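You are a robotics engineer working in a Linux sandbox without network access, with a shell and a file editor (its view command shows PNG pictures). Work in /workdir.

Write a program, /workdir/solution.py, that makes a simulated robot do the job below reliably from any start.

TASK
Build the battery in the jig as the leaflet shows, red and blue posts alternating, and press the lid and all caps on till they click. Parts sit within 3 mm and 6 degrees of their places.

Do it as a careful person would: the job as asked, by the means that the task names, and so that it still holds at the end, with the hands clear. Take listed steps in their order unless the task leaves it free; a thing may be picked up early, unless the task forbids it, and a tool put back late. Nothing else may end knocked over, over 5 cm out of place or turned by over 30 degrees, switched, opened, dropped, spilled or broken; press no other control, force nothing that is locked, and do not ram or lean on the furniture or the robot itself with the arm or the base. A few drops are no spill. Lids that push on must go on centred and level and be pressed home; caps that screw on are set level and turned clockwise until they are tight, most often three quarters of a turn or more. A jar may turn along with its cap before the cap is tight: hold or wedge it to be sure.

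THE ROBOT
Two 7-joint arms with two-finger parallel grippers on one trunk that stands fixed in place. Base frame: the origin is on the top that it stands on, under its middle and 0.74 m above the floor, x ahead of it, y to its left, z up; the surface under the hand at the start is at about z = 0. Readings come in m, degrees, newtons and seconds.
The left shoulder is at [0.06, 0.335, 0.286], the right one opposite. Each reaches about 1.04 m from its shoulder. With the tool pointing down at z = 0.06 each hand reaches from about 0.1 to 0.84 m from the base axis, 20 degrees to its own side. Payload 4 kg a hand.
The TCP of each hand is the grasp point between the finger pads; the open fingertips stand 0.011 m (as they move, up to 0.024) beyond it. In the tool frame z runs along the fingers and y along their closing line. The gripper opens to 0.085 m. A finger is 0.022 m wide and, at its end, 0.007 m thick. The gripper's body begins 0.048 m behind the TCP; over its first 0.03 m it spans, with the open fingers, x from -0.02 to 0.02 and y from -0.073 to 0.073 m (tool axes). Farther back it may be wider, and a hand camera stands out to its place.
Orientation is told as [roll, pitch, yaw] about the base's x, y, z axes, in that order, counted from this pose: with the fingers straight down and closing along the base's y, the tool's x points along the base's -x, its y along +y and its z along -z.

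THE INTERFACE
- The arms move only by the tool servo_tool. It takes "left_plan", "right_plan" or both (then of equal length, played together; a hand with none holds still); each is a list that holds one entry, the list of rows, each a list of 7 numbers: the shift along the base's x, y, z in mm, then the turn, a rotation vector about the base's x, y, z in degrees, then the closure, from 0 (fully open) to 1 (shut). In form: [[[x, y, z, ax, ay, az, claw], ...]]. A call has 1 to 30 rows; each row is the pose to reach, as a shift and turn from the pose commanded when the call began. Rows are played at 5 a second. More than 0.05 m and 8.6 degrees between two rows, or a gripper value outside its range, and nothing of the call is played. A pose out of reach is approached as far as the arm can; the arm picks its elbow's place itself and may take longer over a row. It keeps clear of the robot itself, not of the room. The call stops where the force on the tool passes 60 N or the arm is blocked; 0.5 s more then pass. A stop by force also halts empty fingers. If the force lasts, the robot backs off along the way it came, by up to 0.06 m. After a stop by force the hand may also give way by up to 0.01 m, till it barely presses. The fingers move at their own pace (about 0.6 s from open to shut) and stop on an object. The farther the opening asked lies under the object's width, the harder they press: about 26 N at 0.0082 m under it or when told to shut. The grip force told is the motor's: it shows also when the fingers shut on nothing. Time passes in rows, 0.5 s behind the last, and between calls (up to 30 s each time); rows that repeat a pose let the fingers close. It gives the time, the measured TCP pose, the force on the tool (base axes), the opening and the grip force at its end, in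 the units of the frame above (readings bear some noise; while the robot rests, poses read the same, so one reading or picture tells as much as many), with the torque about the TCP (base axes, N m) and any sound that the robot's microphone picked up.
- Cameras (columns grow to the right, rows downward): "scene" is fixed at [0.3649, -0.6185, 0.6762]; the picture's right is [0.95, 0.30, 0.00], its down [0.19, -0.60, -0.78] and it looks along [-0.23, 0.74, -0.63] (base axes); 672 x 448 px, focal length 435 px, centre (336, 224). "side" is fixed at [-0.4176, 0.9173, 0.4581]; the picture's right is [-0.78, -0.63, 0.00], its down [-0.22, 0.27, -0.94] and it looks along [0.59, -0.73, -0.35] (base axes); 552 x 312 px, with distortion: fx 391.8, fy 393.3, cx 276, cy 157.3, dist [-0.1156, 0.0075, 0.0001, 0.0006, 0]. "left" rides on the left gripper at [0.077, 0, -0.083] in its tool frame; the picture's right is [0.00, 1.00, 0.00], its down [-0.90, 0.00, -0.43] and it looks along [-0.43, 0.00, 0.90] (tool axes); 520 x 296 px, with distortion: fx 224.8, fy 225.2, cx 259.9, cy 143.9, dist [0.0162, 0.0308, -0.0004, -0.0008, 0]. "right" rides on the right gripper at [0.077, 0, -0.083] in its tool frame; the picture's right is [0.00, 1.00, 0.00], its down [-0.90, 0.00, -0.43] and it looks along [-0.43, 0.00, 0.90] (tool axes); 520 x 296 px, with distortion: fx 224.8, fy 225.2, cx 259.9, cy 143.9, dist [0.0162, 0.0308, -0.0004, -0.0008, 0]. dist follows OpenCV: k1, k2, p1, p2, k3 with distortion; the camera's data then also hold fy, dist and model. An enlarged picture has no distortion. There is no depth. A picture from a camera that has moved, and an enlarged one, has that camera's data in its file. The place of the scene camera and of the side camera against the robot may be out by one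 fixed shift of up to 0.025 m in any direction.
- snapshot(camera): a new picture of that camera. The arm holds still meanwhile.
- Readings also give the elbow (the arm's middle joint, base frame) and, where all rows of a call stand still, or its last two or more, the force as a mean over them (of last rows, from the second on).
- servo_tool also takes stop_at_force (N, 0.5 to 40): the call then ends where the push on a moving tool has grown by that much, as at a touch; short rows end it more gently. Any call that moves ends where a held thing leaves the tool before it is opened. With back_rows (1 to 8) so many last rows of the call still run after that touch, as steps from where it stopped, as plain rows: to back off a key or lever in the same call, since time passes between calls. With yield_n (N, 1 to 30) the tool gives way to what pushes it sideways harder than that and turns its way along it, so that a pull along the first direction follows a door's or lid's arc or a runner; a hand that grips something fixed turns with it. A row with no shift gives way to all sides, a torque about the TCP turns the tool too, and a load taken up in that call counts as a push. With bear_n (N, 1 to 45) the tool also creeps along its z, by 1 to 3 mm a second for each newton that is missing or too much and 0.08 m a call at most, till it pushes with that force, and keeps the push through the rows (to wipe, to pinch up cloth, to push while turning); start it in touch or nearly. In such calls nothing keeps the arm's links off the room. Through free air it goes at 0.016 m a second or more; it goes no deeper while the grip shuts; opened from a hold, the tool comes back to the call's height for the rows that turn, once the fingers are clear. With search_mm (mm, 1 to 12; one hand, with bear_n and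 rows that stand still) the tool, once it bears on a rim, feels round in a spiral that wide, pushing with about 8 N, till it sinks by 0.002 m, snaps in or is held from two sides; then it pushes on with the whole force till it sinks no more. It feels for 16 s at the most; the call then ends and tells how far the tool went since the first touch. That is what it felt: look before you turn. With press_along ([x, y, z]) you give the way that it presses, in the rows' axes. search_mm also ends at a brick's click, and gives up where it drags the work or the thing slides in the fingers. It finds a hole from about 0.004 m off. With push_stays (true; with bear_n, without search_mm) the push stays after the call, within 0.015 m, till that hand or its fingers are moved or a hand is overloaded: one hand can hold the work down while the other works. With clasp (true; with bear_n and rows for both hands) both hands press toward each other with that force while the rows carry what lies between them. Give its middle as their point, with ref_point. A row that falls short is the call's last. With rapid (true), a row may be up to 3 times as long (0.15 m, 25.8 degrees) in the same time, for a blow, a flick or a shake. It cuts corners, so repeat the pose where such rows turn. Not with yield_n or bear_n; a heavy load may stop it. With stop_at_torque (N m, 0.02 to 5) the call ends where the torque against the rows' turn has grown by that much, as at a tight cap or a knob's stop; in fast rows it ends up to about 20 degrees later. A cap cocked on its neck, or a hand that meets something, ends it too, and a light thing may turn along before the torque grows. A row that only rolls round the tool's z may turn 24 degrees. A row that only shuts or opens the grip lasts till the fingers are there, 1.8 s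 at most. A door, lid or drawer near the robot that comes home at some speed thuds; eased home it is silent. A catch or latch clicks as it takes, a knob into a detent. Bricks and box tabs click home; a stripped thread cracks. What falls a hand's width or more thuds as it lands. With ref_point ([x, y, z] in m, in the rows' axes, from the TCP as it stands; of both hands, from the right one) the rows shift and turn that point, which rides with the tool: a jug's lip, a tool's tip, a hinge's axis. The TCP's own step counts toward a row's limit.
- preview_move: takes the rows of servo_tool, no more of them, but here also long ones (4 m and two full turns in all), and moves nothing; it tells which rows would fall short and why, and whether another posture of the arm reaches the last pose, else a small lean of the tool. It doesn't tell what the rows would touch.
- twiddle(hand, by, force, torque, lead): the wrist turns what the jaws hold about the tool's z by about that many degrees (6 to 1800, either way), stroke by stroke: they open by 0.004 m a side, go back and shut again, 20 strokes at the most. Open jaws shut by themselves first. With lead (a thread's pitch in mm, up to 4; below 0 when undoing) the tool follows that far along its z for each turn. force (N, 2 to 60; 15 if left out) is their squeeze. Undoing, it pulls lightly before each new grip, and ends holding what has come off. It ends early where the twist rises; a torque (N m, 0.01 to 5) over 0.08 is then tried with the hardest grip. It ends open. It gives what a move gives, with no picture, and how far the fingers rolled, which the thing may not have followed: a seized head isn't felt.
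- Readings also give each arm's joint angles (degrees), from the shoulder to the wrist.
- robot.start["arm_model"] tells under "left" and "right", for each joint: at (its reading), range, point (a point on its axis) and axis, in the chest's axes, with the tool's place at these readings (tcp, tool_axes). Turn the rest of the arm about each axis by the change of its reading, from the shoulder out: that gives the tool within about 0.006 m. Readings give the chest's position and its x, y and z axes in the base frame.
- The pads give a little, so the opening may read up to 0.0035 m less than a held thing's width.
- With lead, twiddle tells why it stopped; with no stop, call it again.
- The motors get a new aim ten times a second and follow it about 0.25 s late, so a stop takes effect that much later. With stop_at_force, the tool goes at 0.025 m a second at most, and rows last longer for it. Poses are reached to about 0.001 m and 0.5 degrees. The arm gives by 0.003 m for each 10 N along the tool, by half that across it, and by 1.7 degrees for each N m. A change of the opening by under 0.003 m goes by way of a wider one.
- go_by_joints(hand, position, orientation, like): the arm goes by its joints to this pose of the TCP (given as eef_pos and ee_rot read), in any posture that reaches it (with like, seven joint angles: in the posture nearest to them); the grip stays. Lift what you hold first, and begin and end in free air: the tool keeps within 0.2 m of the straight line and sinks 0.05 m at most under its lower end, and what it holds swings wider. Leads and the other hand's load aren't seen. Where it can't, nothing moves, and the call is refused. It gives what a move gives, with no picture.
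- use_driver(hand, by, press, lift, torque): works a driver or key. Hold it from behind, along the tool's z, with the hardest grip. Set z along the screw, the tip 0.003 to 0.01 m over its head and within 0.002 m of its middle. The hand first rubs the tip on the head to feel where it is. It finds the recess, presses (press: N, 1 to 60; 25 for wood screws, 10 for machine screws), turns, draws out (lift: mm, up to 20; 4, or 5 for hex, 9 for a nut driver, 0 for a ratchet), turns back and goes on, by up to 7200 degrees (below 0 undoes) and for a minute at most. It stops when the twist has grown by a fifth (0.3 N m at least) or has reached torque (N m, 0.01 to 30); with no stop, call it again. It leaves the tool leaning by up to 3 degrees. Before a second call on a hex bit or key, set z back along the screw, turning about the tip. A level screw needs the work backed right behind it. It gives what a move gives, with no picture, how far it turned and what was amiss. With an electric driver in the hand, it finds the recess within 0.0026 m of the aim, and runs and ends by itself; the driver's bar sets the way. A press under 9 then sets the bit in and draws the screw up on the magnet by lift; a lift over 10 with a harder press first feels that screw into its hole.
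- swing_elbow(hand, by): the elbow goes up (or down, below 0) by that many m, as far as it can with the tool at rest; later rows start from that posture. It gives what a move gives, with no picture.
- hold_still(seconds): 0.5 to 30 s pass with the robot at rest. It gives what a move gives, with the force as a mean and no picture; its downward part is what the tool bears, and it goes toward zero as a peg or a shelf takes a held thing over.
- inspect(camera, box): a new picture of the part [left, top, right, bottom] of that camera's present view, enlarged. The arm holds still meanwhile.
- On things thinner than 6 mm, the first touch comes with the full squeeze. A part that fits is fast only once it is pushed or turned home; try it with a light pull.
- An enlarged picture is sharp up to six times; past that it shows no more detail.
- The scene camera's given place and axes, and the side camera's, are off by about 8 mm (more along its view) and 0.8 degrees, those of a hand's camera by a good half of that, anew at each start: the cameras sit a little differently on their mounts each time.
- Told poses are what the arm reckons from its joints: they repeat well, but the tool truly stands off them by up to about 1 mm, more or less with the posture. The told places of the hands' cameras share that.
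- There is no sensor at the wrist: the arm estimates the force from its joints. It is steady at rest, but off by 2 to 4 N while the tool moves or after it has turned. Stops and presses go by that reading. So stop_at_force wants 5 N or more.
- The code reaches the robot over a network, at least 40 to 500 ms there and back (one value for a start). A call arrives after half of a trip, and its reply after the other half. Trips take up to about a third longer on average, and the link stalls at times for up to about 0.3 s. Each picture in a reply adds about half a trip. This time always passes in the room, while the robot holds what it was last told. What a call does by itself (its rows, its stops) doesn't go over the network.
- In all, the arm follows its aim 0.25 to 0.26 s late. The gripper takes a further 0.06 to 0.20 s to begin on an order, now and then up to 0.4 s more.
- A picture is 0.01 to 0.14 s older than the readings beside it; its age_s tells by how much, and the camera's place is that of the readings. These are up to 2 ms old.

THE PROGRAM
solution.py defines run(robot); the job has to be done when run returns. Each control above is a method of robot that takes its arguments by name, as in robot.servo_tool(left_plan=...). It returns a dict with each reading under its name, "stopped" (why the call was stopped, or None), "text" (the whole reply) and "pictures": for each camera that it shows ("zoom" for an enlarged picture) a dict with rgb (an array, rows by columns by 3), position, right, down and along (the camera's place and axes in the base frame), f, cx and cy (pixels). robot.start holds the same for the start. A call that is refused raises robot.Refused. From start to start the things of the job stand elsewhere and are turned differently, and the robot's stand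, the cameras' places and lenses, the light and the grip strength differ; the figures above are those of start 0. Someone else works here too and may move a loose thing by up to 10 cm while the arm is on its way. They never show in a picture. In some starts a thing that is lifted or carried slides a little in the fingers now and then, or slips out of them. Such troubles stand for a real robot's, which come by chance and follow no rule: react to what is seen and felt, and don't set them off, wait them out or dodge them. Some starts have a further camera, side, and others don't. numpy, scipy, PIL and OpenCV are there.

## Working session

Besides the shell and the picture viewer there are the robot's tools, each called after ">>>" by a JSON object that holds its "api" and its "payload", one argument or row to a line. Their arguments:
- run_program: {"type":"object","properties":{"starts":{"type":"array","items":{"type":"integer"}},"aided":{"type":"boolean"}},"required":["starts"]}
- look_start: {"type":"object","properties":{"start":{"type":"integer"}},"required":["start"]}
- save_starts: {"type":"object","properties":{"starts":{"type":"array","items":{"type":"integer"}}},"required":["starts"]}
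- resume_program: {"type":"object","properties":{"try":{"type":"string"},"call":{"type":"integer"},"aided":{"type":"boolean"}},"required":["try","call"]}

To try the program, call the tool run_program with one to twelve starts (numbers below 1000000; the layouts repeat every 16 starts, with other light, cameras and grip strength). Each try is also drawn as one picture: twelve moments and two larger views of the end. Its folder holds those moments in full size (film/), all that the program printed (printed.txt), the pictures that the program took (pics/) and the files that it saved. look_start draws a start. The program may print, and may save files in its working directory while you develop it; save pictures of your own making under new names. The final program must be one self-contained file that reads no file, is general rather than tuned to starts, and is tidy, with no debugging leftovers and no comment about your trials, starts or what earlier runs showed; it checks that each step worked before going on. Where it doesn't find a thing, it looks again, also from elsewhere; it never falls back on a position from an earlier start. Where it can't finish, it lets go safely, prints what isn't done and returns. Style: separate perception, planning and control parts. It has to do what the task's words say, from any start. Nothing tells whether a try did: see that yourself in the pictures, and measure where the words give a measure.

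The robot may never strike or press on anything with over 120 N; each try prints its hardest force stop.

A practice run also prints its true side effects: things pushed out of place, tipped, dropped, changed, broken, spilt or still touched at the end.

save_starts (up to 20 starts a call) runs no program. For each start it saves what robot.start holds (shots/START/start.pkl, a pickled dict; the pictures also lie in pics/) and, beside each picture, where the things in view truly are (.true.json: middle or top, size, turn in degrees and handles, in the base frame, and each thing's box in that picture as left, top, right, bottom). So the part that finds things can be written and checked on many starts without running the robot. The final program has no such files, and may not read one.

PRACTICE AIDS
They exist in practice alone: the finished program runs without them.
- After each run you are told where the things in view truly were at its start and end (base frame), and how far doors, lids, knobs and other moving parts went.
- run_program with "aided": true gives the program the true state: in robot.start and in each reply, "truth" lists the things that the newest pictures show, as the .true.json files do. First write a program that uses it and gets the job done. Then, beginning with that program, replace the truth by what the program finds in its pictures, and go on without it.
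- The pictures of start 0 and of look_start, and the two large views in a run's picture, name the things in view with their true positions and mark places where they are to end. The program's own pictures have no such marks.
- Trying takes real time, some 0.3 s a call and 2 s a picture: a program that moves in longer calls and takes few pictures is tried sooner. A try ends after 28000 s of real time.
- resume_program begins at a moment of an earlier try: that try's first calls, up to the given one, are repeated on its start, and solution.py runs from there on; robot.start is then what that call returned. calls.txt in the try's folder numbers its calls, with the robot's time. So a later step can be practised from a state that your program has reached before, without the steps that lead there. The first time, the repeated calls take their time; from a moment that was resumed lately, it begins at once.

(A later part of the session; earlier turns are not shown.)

```bash
cd /workdir; for s in 4 1; do echo == $s; awk '/ cost /{p=1} p' runs/033_start$s/log.txt | grep -vE " go |swing|find_marked|advance" | cut -c1-150 | sed 's/; the commanded.*//; s/err \[.*//' | awk -v s=$s 's==4|| NR<22' | head -78; done; tail -12 runs/033_start1/log.txt | grep -v swing | cut -c1-150
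```

```text
== 4
179s #121 cost 7.879170410593017
179s #121 take right lid [395.7 -128.2 0.0 yaw -177.4 tilt 0.0] w 28 lean 15 in tool [ 8.5 -6.  54.6]
211s #124   refit  lid sup 0.99 [394.7 -127.0 -0.3 yaw -177.5 tilt 0.2] moved [-0.9  1.2 -0.3] [0.1 0.2 0.1]  
216s #126 set_fingers 0.0 -> 27.9 F [-0.5, -0.6, -0.5] 
218s #127 put right bench [380.0 -264.2 82.7 yaw 180.0 tilt 90.0] lean 75
228s #131   refit held lid sup 0.93 [379.6 -265.7 114.0 yaw -179.9 tilt 90.3] moved [-0.  -1.6 -0.4] [-0.1  0.3  0.1]  
234s #133   reply [0.374, -0.2069, 0.0839] F [1.1, -0.1, 0.3] w 0.0279 stopped in row 11 (right hand): the force on the tool changed by as much as was
234s #133 lower off [-0.1  0.6 -4.6] 
235s #134 set_fingers 36.9 -> 36.9 F [1.0, 0.3, -0.3] 
236s #137   refit  lid sup 0.98 [379.8 -263.5 78.1 yaw 179.8 tilt 90.3] moved [-0.2  0.7 -0.6] [-0.2  0.3  0.1]  
236s #138 TRUTH 0 battery lid [0.38, -0.242, 0.079] 90 -90.0
236s #138 cost 26.108900034978824
236s #138 take right lid [379.8 -263.5 78.7 yaw 179.8 tilt 90.0] w 3 lean 45 in tool [ -5.7 -45.6  15.1]
253s #144   refit  lid sup 0.99 [380.8 -262.6 78.3 yaw 179.4 tilt 89.7] moved [ 1.   1.  -0.4] [-0.3  0.3  0.3]  
258s #146 set_fingers 0.0 -> 6.5 F [-1.7, -1.0, -0.1] 
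260s #147 put right bench [380.0 -264.2 44.0 yaw 180.0 tilt 180.0] lean 45
266s #150   refit held lid sup 0.91 [380.4 -264.1 75.9 yaw 178.1 tilt 178.6] moved [ 1.  -0.1  0.4] [1.8 0.1 0.3]  
271s #152   reply [0.424, -0.2484, 0.0475] F [-1.0, -0.7, -0.6] w 0.0065 stopped in row 11 (right hand): the force on the tool changed by as much as w
271s #152 lower off [ 0.2  0.3 -3.2] 
272s #153 set_fingers 15.5 -> 16.0 F [-0.6, -0.8, -0.5] 
273s #154 __init__ TROUBLE a lid has been turned up from its back 
273s #155 TRUTH lost battery lid [0.381, -0.263, 0.019] 179 -89.0
297s #173 add lid [381.9 -263.7 40.0 yaw 0.9 tilt 180.0] 
297s #173 take right lid [381.9 -263.7 40.0 yaw 0.9 tilt 180.0] w 3 lean 55 in tool [  2.6 -45.6  11.6]
309s #176   refit  lid sup 0.97 [383.0 -264.7 39.5 yaw 1.8 tilt 179.3] moved [ 1.1 -1.  -0.5] [ 0.6 -0.6 -0.8]  
314s #178 set_fingers 0.0 -> 6.5 F [0.2, 0.4, 1.9] 
316s #179 put right bench [380.0 -84.2 82.7 yaw -0.0 tilt 90.0] lean 35
324s #183   refit held lid sup 0.77 [382.2 -82.8 112.3 yaw 1.4 tilt 86.8] moved [ 1.5  0.7 -2.3] [-1.3 -3.4 -0.8]  
328s #185   reply [0.4243, -0.0811, 0.0922] F [1.0, -0.5, 0.1] w 0.0065 stopped in row 10 (right hand): the force on the tool changed by as much as wa
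328s #185 lower off [ 0.1  0.6 -3.3] 
330s #186 set_fingers 15.5 -> 16.0 F [0.7, -0.6, -0.3] 
331s #187 __init__ TROUBLE a lid has been turned up from its back 
331s #188 TRUTH put battery lid [0.38, -0.1, 0.079] 90 -91.0
361s #207 add lid [388.8 -193.1 40.0 yaw 6.7 tilt 180.0] 
361s #207 take right lid [388.8 -193.1 40.0 yaw 6.7 tilt 180.0] w 3 lean 55 in tool [  2.6 -45.6  11.6]
380s #210   refit  lid sup 0.89 [397.0 -202.2 39.6 yaw 7.2 tilt 179.4] moved [ 8.2 -9.1 -0.4] [ 0.1 -0.3 -0.6]  
380s #210 take right lid [397.1 -202.3 40.0 yaw 7.2 tilt 180.0] w 3 lean 55 in tool [  2.6 -45.6  11.6]
388s #213   refit  lid sup 0.87 [389.1 -195.0 39.3 yaw 7.1 tilt 179.7] moved [-8.1  7.3 -0.7] [-0.2  0.1 -0.2]  
388s #213 take right lid [389.2 -195.0 40.0 yaw 7.1 tilt 180.0] w 3 lean 55 in tool [  2.6 -45.6  11.6]
397s #216   refit  lid sup 0.94 [389.1 -194.3 39.1 yaw 7.2 tilt 179.7] moved [-0.1  0.7 -0.9] [-0.1 -0.1 -0.2]  
402s #218 set_fingers 0.0 -> 6.5 F [-0.1, 0.1, 0.1] 
404s #219 put right bench [280.0 -64.2 82.7 yaw 45.0 tilt 90.0] lean 35
411s #223   refit held lid sup 0.98 [284.0 -66.2 113.7 yaw 46.5 tilt 90.4] moved [ 3.7 -1.4 -0.8] [-0.9  0.6 -1.1]  
416s #225   reply [0.3065, -0.0283, 0.0912] F [1.0, 1.2, -0.5] w 0.0068 stopped in row 11 (right hand): the force on the tool changed by as much as wa
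416s #225 lower off [-0.2 -0.1 -3.6] 
418s #226 set_fingers 15.8 -> 16.0 F [1.3, 1.5, -0.6] 
419s #227 __init__ TROUBLE a lid has been turned up from its back 
419s #228 TRUTH put battery lid [0.356, -0.142, 0.019] 179 -51.0
448s #247 add lid [355.5 -143.0 41.7 yaw 38.4 tilt 178.0] 
448s #247 take left lid [355.5 -143.0 41.7 yaw 38.4 tilt 178.0] w 3 lean 16 in tool [  1.9 -45.6   8.5]
470s #252   refit  lid sup 0.82 [355.2 -144.0 41.3 yaw 38.5 tilt 177.8] moved [-0.4 -1.  -0.4] [-0.  -0.4 -0.1]  
475s #254 set_fingers 0.0 -> 6.5 F [0.6, 0.1, 1.6] 
477s #255 put left bench [340.0 475.8 82.7 yaw 180.0 tilt 90.0] lean 75
490s #259   refit held lid sup 0.78 [338.5 476.5 117.1 yaw 179.5 tilt 84.1] moved [-1.6  0.6  2.6] [-0.2  5.8  0.7]  
495s #261   reply [0.2949, 0.4837, 0.0819] F [0.3, 0.0, 0.5] w 0.0065 stopped in row 8 (left hand): the force on the tool changed by as much as was as
495s #261 lower off [-0.8  0.  -0.2] 
496s #262 set_fingers 15.5 -> 16.0 F [0.4, -0.4, 0.7] 
498s #263 __init__ TROUBLE a lid has been turned up from its back 
498s #264 TRUTH put battery lid [0.348, 0.362, 0.019] 179 89.0
517s #280 add lid [347.4 360.2 40.0 yaw -1.2 tilt 180.0] 
517s #280 take left lid [347.4 360.2 40.0 yaw -1.2 tilt 180.0] w 3 lean 55 in tool [  2.6 -45.6  11.6]
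550s #283   refit  lid sup 0.74 [348.9 364.4 40.1 yaw -1.4 tilt 179.8] moved [1.5 4.2 0.1] [-0.3 -0.1 -0.1]  
554s #285 set_fingers 0.0 -> 6.8 F [-0.1, 1.7, -0.9] 
556s #286 set_fingers 15.0 -> 14.8 F [-0.3, 1.2, -1.1] 
556s #286 __init__ TROUBLE the fingers did not close as planned 
557s #287 take left lid [348.8 364.4 40.0 yaw -1.4 tilt 180.0] w 3 lean 30 in tool [-4.  45.6 13.8]
573s #291   refit  lid sup 0.92 [346.7 361.4 38.8 yaw -1.1 tilt 179.4] moved [-2.1 -3.1 -1.2] [ 0.4  0.1 -0.6]  
578s #293 set_fingers 0.0 -> 6.8 F [-0.2, 1.2, 0.4] 
579s #294 set_fingers 15.0 -> 14.8 F [-0.6, 1.0, 0.1] 
579s #294 __init__ TROUBLE the fingers did not close as planned 
581s #295 take right lid [346.5 361.4 40.0 yaw -1.1 tilt 180.0] w 3 lean 30 in tool [ -4.  -45.6  13.8]
598s #300   refit  lid sup 0.95 [344.7 361.8 39.0 yaw -1.6 tilt 179.4] moved [-1.8  0.4 -1. ] [-0.3  0.   0.7]  
603s #302 set_fingers 0.0 -> 6.5 F [-0.2, -1.3, 0.9] 
605s #303 put right bench [380.0 -84.2 82.7 yaw 0.0 tilt 90.0] lean 60
613s #307   refit held lid sup 0.98 [378.8 -85.7 114.3 yaw -1.4 tilt 89.6] moved [-1.8 -2.2 -0.6] [-1.1  0.3  0.6]  
618s #309   reply [0.3359, -0.0734, 0.0885] F [0.9, -0.8, -1.5] w 0.0068 stopped in row 11 (right hand): the force on the tool changed by as much as w
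618s #309 lower off [ 0.1  0.2 -4.8] 
620s #310 set_fingers 15.8 -> 16.0 F [0.5, -1.2, -1.6] 
== 1
172s #117 cost 8.612054850100604
172s #117 take left lid [269.8 -334.9 0.0 yaw 0.0 tilt 0.0] w 28 lean 15 in tool [ 8.5 -6.  54.6]
206s #121   refit  lid sup 0.98 [270.1 -335.0 -0.4 yaw 0.0 tilt 0.1] moved [ 0.4 -0.1 -0.4] [0.1 0.1 0. ]  
210s #123 set_fingers 0.0 -> 28.1 F [-0.1, -0.7, -0.1] 
213s #124 put left bench [320.0 144.6 82.7 yaw 180.0 tilt 90.0] lean 75
233s #130   refit held lid sup 0.91 [321.2 141.1 112.1 yaw 179.8 tilt 89.2] moved [ 1.  -3.4 -2.1] [-0.4 -0.7 -0.1]  
239s #132   reply [0.3128, 0.2039, 0.0851] F [0.2, -0.8, -1.9] w 0.0281 stopped in row 11 (left hand): the force on the tool changed by as much as was
239s #132 lower off [ 0.2  0.1 -4.7] 
240s #133 set_fingers 37.1 -> 37.5 F [1.0, -1.1, -2.6] 
242s #136   refit  lid sup 0.95 [320.5 144.6 78.4 yaw -179.7 tilt 90.1] moved [ 0.5  0.  -0.3] [ 0.3  0.1 -0. ]  
242s #137 TRUTH 0 battery lid [0.32, 0.165, 0.079] 90 -89.0
242s #137 cost 25.61548638764608
242s #137 take left lid [320.5 144.6 78.7 yaw -179.7 tilt 90.0] w 3 lean 60 in tool [ -4.  -45.6  13.8]
252s #141   refit  lid sup 1.00 [319.0 146.4 77.8 yaw -179.7 tilt 89.8] moved [-1.5  1.9 -0.9] [0.  0.2 0.1]  
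257s #143 set_fingers 0.0 -> 6.4 F [0.5, 0.8, 1.1] 
259s #144 put left bench [320.0 144.6 44.0 yaw 0.0 tilt 180.0] lean 30
272s #149   refit held lid sup 0.95 [318.8 145.5 76.0 yaw 0.3 tilt 179.1] moved [-0.9  1.  -0.4] [-0.7  0.4  0.2]  
277s #151   reply [0.2756, 0.133, 0.0492] F [0.2, 0.2, 0.9] w 0.0064 stopped in row 11 (left hand): the force on the tool changed by as much as was as
277s #151 lower off [ 0.6 -0.3 -4.7] 
279s #152 set_fingers 15.4 -> 14.7 F [-0.1, 0.3, -0.4] 
280s #153 __init__ TROUBLE a lid has been turned up from its back 
1184s #522 set_fingers 0.0 -> 28.1 F [1.2, 0.1, 1.7] 
1187s #523 advance lid
1190s #524 go right [321.1 -526.7 140.0 yaw 119.9 tilt 179.7] q [-44  17  -9 122   4  40 153] 
1195s #526   reply [0.3203, -0.5269, 0.0555] F [0.2, 1.0, 1.2] w 0.0281 stopped in row 7 (right hand): the force on the tool changed by as much as was
1196s #527 set_fingers 43.1 -> 43.7 F [-0.5, 1.8, 0.0] 
1200s #529 go right [289.5 -728.8 350.4 yaw 90.2 tilt 179.8] q [-60  20   0  73   0  87 150] 
1200s #529 leaflet [392.0 88.0 -0.4 yaw 2.9 tilt 0.0]
1208s #531 go left [495.1 353.3 195.3 yaw -39.7 tilt 111.5] q [-47  59 -28  78 -29  92 101] 
1213s #533 set_fingers 0.0 -> 2.8 F [2.2, -1.1, 1.8] 
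1217s #535 set_fingers 30.0 -> 29.9 F [-1.5, -1.6, -1.3] 
1218s #536 leaflet [437.6 111.5 0.3 yaw 8.1 tilt 0.2]
1221s #537 go left [289.6 728.3 350.2 yaw -51.5 tilt 179.8] q [-67  21 -11  73   4  86 108] 
```

```bash
cd /workdir && wc -l src/*.py && cat src/b_models.py
```

```text
   286 src/a_geometry.py
   317 src/b_models.py
   519 src/c_perception.py
   419 src/d_planning.py
   269 src/e_control.py
   440 src/f_job.py
  2250 total
# ======================================================================================================
# Models of the robot and of the things (sizes in mm)
# ======================================================================================================

OPEN = 0.085
COLUMN = together(rod(-0.05 * UP, 0.05 * UP, 0.044), rod(0.05 * UP, 0.22 * UP, 0.05), rod(0.27 * UP, 0.29 * UP, 0.06),
                  box((-80, 0), (-35, 35), (0, 75), 4))
COLUMN_GUARD = together(*COLUMN, rod(0.055 * UP, 0.29 * UP, 0.059))
MAST = together(rod(-0.05 * UP, 0.022 * UP, 0.052), box((-31, 31), (-31, 31), (0, 95), 5),
                box((-100, 77), (-28, 28), (96, 109), 4), rod(0.1 * UP, [-0.267, 0, 0.9], 0.026))


def fingertip(width):
    """How far the fingertips stand beyond the TCP at this opening."""
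    return (np.sqrt(57.05 ** 2 - (width / MM / 2 - 5.1) ** 2) - 32.7) * MM


def hand_boxes(width, spare):
    """The hand in the tool's frame, with fingers anywhere from this width to that much more on each side."""
    tip, inner = fingertip(width) / MM, width / MM / 2
    outer = inner + spare / MM
    knuckle = outer + 31
    linkage = np.maximum(knuckle, 69)
    fingers = [piece for s in (-1, 1) for piece in (
        box((-11, 11), (s * inner, s * (outer + 7.5)), (tip - 38, tip), 0.6),
        box((-11, 11), (s * inner, s * (outer + 13.5)), (tip - 42, tip - 6.5), 0.8),
        box((-18, 18), (s * inner, s * knuckle), (-90, tip - 42), 2))]
    return together(
        *fingers,
        box((-20, 20), (-(knuckle + linkage) / 2, (knuckle + linkage) / 2), (-90, tip - 56), 2),
        box((-20, 20), (-linkage, linkage), (-102, tip - 74), 3),
        box((-55, -35), (-17, 17), (-124, -82), 3),
        box((36, 100), (-14, 14), (-122, -79), 4),
        box((36, 73), (-42, 42), (-160, -138), 8),
        rod(-0.25 * UP, -0.118 * UP, 0.04),
        rod(-0.31 * UP, -0.26 * UP, 0.048))


def pads(width):
    """How the fingers look to the hand's camera."""
    tip, inner = fingertip(width) / MM, width / MM / 2
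    corner = [(6.6 + 4.2 * np.cos(a), tip - 4.2 + 4.2 * np.sin(a)) for a in np.arange(7) * np.pi / 12]
    side = [(10.8, tip - 37), *corner]
    pad = np.array([(s * x, inner + y, z) for x, z in side for s in (-1, 1) for y in (-0.1, 6.7)]) * MM
    return Shape([solid for s in (-1, 1) for solid in (
        Solid(pad * [1, s, 1], tint='black', creases=False, spacing=MM),
        block((-9, 9), (s * (inner + 2), s * (inner + 14)), (tip - 60, tip - 6), tint='black', spacing=None))])


OPEN_HAND, SHUT_HAND = hand_boxes(OPEN, 0.0), hand_boxes(0.0, 0.0)
FINGERS = OPEN_HAND[:6]


@dataclass
class Pinch:
    """Where pads can hold a part: the frame's y is the closing line, the patch its half size in x and z (mm)."""

    pose: np.ndarray
    width: float
    patch: tuple
    cost: float = 0.0


@dataclass(eq=False)
class Kind:
    """A sort of thing.

    Marks are its coloured spots, spins its symmetries and rests its poses on the bench. It is free of its seat
    when lifted by the rise. If it has a press (N), it clicks home under that, and the button is a place for it.
    """

    name: str
    shape: Shape
    boxes: np.ndarray = None
    count: int = 1
    marks: dict = field(default_factory=dict)
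    pinches: list = field(default_factory=list)
    spins: np.ndarray = field(default_factory=lambda: turn('z', [0]))
    rests: list = field(default_factory=list)
    rise: float = 0.0
    press: float = 0.0
    button: tuple = None

    def __post_init__(self):
        if self.boxes is None:
            self.boxes = together(*[box(*np.c_[solid.vertices.min(0), solid.vertices.max(0)] / MM)
                                    for solid in self.shape.solids])
        self.rests = [moved(rest, -self.lowest(rest) * UP) for rest in self.rests]

    def lowest(self, pose):
        return apply(pose, self.shape.vertices)[:, 2].min()

    @property
    def round(self):
        return len(self.spins) > 4


# In the case's frame the label faces -x and cell 1, at the red mark, lies towards +y.
CELL_Y = (2.5 - np.arange(6)) * 24.6
POST_X = 22.25
RACK_FLOOR, CELL_FLOOR = 6.0, 12.0
COLLAR_TOP = 73.0
LINK_SEAT, LID_SEAT = CELL_FLOOR + COLLAR_TOP + 5, 77.3
VENT_X, STRIP_TOP = 6.0, 38.8
TERMINAL_X, TERMINAL_SEAT = -30.0, 28.8
TERMINAL_Y = {'red': 61.5, 'blue': -61.5}
COARSE, FINE = {'spacing': 3 * MM}, {'spacing': 1.2 * MM}
ALL_ROUND = turn('z', np.arange(0, 360, 15))
FLIPS = np.array([np.eye(4), turn('x', 180), turn('y', 180), turn('z', 180)])

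JIG = together(box((-70.5, 70.5), (-102.5, 102.5), (0, 8)),
               *[box((s * 43.4, s * 56), (-60, 60), (0, 25.5)) for s in (-1, 1)],
               *[box((-30, 30), (s * 75.1, s * 87.7), (0, 25.5)) for s in (-1, 1)])

CASE = Kind(
    'case', Shape([block((-43.4, 43.4), (-75.1, 75.1), (8, 82), tint='green', creases=False, **COARSE)]),
    together(*[box((s * 40.8, s * 43.4), (-75.1, 75.1), (8, 82)) for s in (-1, 1)],
             *[box((-43.4, 43.4), (s * 72.5, s * 75.1), (8, 82)) for s in (-1, 1)],
             *[box((-41, 41), (y + 11, y + 13.6), (8, 80)) for y in CELL_Y[1:]], *JIG),
    marks={'red': (-43.4, 60.5, 62), 'blue': (-43.4, -60.5, 62)})

RACK_SLOT = Kind('rack', Shape([block((-58.5, 58.5), (-30, 30), (0, RACK_FLOOR), **COARSE)]
                               + [block((-38, 38), (s * 10.5, s * 15.5), (6, 16), **COARSE) for s in (-1, 1)]))

LINK_TRAY = Kind('link tray', Shape([block((-124.3, 124.3), (-33.7, 33.7), (0, 6), **COARSE)] + [
    block((-111.7, 111.7), (s * 15.6, s * 21.6), (6, 13.8), **COARSE) for s in (-1, 1)]))

CAP_TRAY = Kind('cap tray', Shape(
    [block((-53, 53), (-97.6, 97.6), (0, 6), **COARSE), block((-40.1, 40.1), (-38.6, 85.9), (6, 17), **COARSE),
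     block((-40, 40), (-86.5, -55.8), (6, 16.8), **COARSE)],
    [rim(x, y, 17, 6.3, count=12) for x in (-27.6, 27.6) for y in (-24.5, 23.7, 71.9)]))

SLOPE = turn('y', -60)
LEAFLET = Kind(
    'leaflet',
    Shape([block((1, 310), (-210, 210), (-1, 0), pose=SLOPE, spacing=12 * MM),
           block((18, 86), (-157.5, -43.5), (0, 0.1), pose=SLOPE, tint='black', creases=False)]),
    np.concatenate([placed(SLOPE, together(box((0, 310), (-210, 210), (-6, 0), 3))),
                    placed(shift(0.19) @ turn('y', -100), together(box((0, 250), (-135, 135), (0, 30), 5))),
                    together(box((0, 190), (-210, 210), (0, 3)))]),
    marks={'red': (15, -55.5, 26), 'blue': (15, -145, 26)}, rests=[np.eye(4)],
    pinches=[Pinch(SLOPE @ shift(x, y, -3 * MM) @ turn('x', 90), 9 * MM, (8, 8))
             for x in (0.05, 0.11, 0.2) for y in (-0.2, 0.2)])

GROUP = Kind(
    'plate group',
    Shape([block((-39, 39), (-9.85, 9.85), (0, 62.5), **COARSE)] + [
        solid for x, tint in ((-POST_X, 'red'), (POST_X, 'blue')) for solid in (
            block((x - 12.15, x + 12.15), (-10.1, 10.1), (63.7, 68.9), bevel=1, tint=tint),
            lathe([(6.55, 68.9), (6.55, COLLAR_TOP)], x, sides=20, tint=tint, creases=False),
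            lathe([(4.05, COLLAR_TOP), (4.05, 84.7), (2.55, 87)], x, sides=20, creases=False))]),
    count=6, marks={'red': (-POST_X, 0, 69), 'blue': (POST_X, 0, 69)},
    pinches=[Pinch(level([0, 0, 79.5 * MM], 90), 52.6 * MM, (1, 5.2)),
             Pinch(shift(z=50 * MM), 20.2 * MM, (11, 12), 1), Pinch(level([0, 0, 40 * MM], 90), 78 * MM, (8, 12), 6)],
    rests=[np.eye(4), *turn('x', [90, -90]), *turn('y', [90, -90])], rise=0.076)

LINK = Kind(
    'cell link',
    Shape([block((-20.5, 20.5), (-7.75, 7.75), (-5, 5), tint='yellow', **FINE)],
          [rim(x, 0, 5 * side, 5.37, side) for x in (-12.3, 12.3) for side in (-1, 1)]),
    count=5, marks={'yellow': (0, 0, 0)},
    pinches=[*[Pinch(shift(x * MM), 15.5 * MM, (9, 5), abs(x) / 5) for x in (0, -11, 11)],
             Pinch(turn('x', 90), 10 * MM, (7, 7.5), 1), Pinch(turn('z', 90), 41 * MM, (7.5, 5), 3)],
    spins=FLIPS, rests=[np.eye(4), turn('x', 90)], rise=0.018)

LID = Kind(
    'lid',
    Shape([block((-47.1, 47.1), (-78.7, 78.7), (0, 26.4), **COARSE),
           block((VENT_X - 13.65, VENT_X + 13.65), (-74.3, 74.3), (26.4, STRIP_TOP), **COARSE)] + [
        solid for tint, y in TERMINAL_Y.items() for solid in (
            lathe([(11, 26.4), (11, TERMINAL_SEAT)], TERMINAL_X, y, tint=tint, creases=False),
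            lathe([(5, TERMINAL_SEAT), (5, 37.1), (4, 40)], TERMINAL_X, y, sides=20, creases=False))],
        [rim(VENT_X, y, STRIP_TOP, 6.15) for y in CELL_Y]),
    together(box((-47.1, 47.1), (-78.7, 78.7), (20, 26.4)),
             box((VENT_X - 13.65, VENT_X + 13.65), (-74.3, 74.3), (26.4, STRIP_TOP)),
             *[box((TERMINAL_X - r, TERMINAL_X + r), (y - r, y + r), (26.4, top))
               for y in TERMINAL_Y.values() for r, top in ((11, TERMINAL_SEAT), (5, 40))],
             *[box((s * 44.1, s * 47.1), (-78.7, 78.7), (0, 20)) for s in (-1, 1)],
             *[box((-47.1, 47.1), (s * 75.7, s * 78.7), (0, 20)) for s in (-1, 1)]),
    marks={'dark': (0, 0, 13), **{tint: (TERMINAL_X, y, TERMINAL_SEAT) for tint, y in TERMINAL_Y.items()}},
    pinches=[Pinch(level(np.array([VENT_X, 0, 33]) * MM, 90), 27.6 * MM, (10, 5.8)),
             *[Pinch(turn('z', yaw) @ shift(0, y * MM, 8 * MM), 3 * MM, (10, 8))
               for yaw, y in ((0, 77.2), (90, 45.6), (180, 77.2), (270, 45.6))]],
    rests=turn('x', [0, 90, 180, 270]), rise=0.012, press=27, button=(-19, 0, 26.4))

VENT_CAP = Kind(
    'vent cap',
    Shape([lathe(profile, tint='yellow', creases=False, **FINE)
           for profile in ([(4, -11), (5.5, -8.5), (5.5, -1)], [(9, -1), (9, 9.7), (8, 11)])]),
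    count=6, marks={'yellow': (0, 0, 2)}, pinches=[Pinch(shift(z=4.5 * MM), 18 * MM, (1.5, 5.2))],
    spins=ALL_ROUND, rests=[np.eye(4), turn('y', 90), turn('y', 180)], rise=0.014, press=14, button=(0, 0, 11))

TERMINAL_CAP = {tint: Kind(
    f'{tint} terminal cap', Shape([lathe([(9.5, -8.5), (9.5, 4.1), (8, 8.5)], tint=tint, **FINE)]),
    marks={tint: (0, 0, 0)}, pinches=[Pinch(shift(z=-1.5 * MM), 19 * MM, (1.5, 5.5))],
    spins=ALL_ROUND, rests=[np.eye(4), turn('y', 90), turn('y', 180)], rise=0.015, press=14, button=(0, 0, 8.5))
    for tint in TERMINAL_Y}

LARGE_PARTS, SMALL_PARTS = [GROUP, LID], [LINK, VENT_CAP, *TERMINAL_CAP.values()]
PARTS = LARGE_PARTS + SMALL_PARTS


@dataclass
class Seat:
    """Where a part belongs, in the frame of the thing that carries it."""

    name: str
    kind: Kind
    base: Kind
    pose: np.ndarray


def leaflet_steps():
    """The seats in the order in which the leaflet fills them."""
    def seat(where, kind, base, position, yaw=0):
        return Seat(f'{kind.name} {where}'.strip(), kind, base, level(np.multiply(position, MM), yaw))

    odd_then_even = (0, 2, 4, 1, 3, 5)
    return [
        *[seat(f'in cell {k + 1}', GROUP, CASE, (0, CELL_Y[k], CELL_FLOOR), 180 * k) for k in odd_then_even],
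        *[seat(f'{k + 1}-{k + 2}', LINK, CASE, (POST_X * (-1) ** k, CELL_Y[k:k + 2].mean(), LINK_SEAT), 90)
          for k in odd_then_even[:-1]],
        seat('', LID, CASE, (0, 0, LID_SEAT)),
        *[seat(f'of cell {k + 1}', VENT_CAP, LID, (VENT_X, y, STRIP_TOP + 1)) for k, y in enumerate(CELL_Y)],
        *[seat('', TERMINAL_CAP[tint], LID, (TERMINAL_X, y, TERMINAL_SEAT + 8.5)) for tint, y in TERMINAL_Y.items()]]


@dataclass(eq=False)
class Thing:
    """A thing where it is believed to be, with the seat that it fills."""

    kind: Kind
    pose: np.ndarray
    seat: Seat = None

    @property
    def middle(self):
        return apply(self.pose, self.kind.shape.middle)

    def boxes(self):
        return placed(self.pose, self.kind.boxes)

    def within(self, place, sideways=3 * MM, upwards=3 * MM, degrees=6):
        own = inverse(place) @ self.pose
        turned = angle_between(own[:3, 2], UP) if self.kind.round else turn_between(own, self.kind.spins).min()
        return norm(own[:2, 3]) < sideways and own[2, 3] < upwards and turned < degrees

    def mark(self, tint):
        return apply(self.pose, np.multiply(self.kind.marks[tint], MM))


class Bench:
    """All that is known to be on the bench, and the haunts: the places where things of the job have been found."""

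    def __init__(self):
        self.things, self.haunts = [], []

    def add(self, kind, pose):
        self.things.append(Thing(kind, pose))
        if kind is not LEAFLET:
            self.haunts.append(pose[:3, 3])
        return self.things[-1]

    def all(self, kind):
        return [thing for thing in self.things if thing.kind is kind]

    def loose(self, *kinds):
        return [thing for thing in self.things if thing.kind in kinds and not thing.seat]

    def lacks(self, kind):
        return len(self.all(kind)) < kind.count

    def place_of(self, seat):
        return self.all(seat.base)[0].pose @ seat.pose

    def empty(self, seats):
        return [seat for seat in seats if not any(thing.seat is seat for thing in self.things)]

    def on_battery(self, part):
        x, y, _ = apply(inverse(self.all(CASE)[0].pose), part.middle) / MM
        return abs(x) < 48 and abs(y) < 80

    def in_sight(self, *without):
        """The things, but for those named and those under the lid."""
        covered = (GROUP, LINK) if any(lid.seat for lid in self.all(LID)) else ()
        return [thing for thing in self.things if thing not in without and thing.kind not in covered]

    def boxes(self, *without):
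        return np.concatenate([MAST] + [thing.boxes() for thing in self.in_sight(*without)])

    def screens(self, thing):
        """The boxes that may hide a thing."""
        return np.concatenate([self.boxes(thing), placed(thing.pose, JIG) if thing.kind is CASE else NOTHING])

    def backdrop(self, kind, *without):
        """The boxes of those pieces of parts that have the colours of a kind."""
        return np.array([piece for part in self.in_sight(*without) if part.kind in PARTS
                         for piece, solid in zip(part.boxes(), part.kind.shape.solids)
                         if solid.tint in kind.marks]).reshape(-1, 5, 4)

    def hazards(self):
        """Boxes behind the bench and over the leaflet, where a falling part would do harm."""
        behind, over = box((-900, -20), (-1500, 1500), (0, 900)), box((-30, 200), (-230, 230), (0, 900))
        return np.concatenate([[behind]] + [placed(leaflet.pose, over[None]) for leaflet in self.all(LEAFLET)])

    def fence(self):
        """Boxes over whatever else may stand away from the haunts: on the bench, behind the leaflet and overhead."""
        if self.lacks(LEAFLET):
            return together(box((250, 900), (-1500, 1500), (0, 300)), box((-500, 900), (-1500, 1500), (0, 120)),
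                            box((660, 900), (-1500, 1500), (0, 1500)))
        wall = bounds(self.all(LEAFLET)[0].boxes())[1][:, 0].max() / MM + 20
        x, y, _ = np.transpose(self.haunts) / MM
        strips = np.arange(-1200, 1200, 100)
        begins = np.where(np.abs(y - strips[:, None] - 50) < 270, x + 220, -500).max(1)
        around = together(box((wall, 1200), (-1500, 1500), (0, 900)), box((-1200, -600), (-1500, 1500), (0, 900)),
                          box((-1200, 1200), (-1500, 1500), (900, 1500)))
        return np.concatenate([box((begins, 900), (strips, strips + 100), (0, 110)), around])
```

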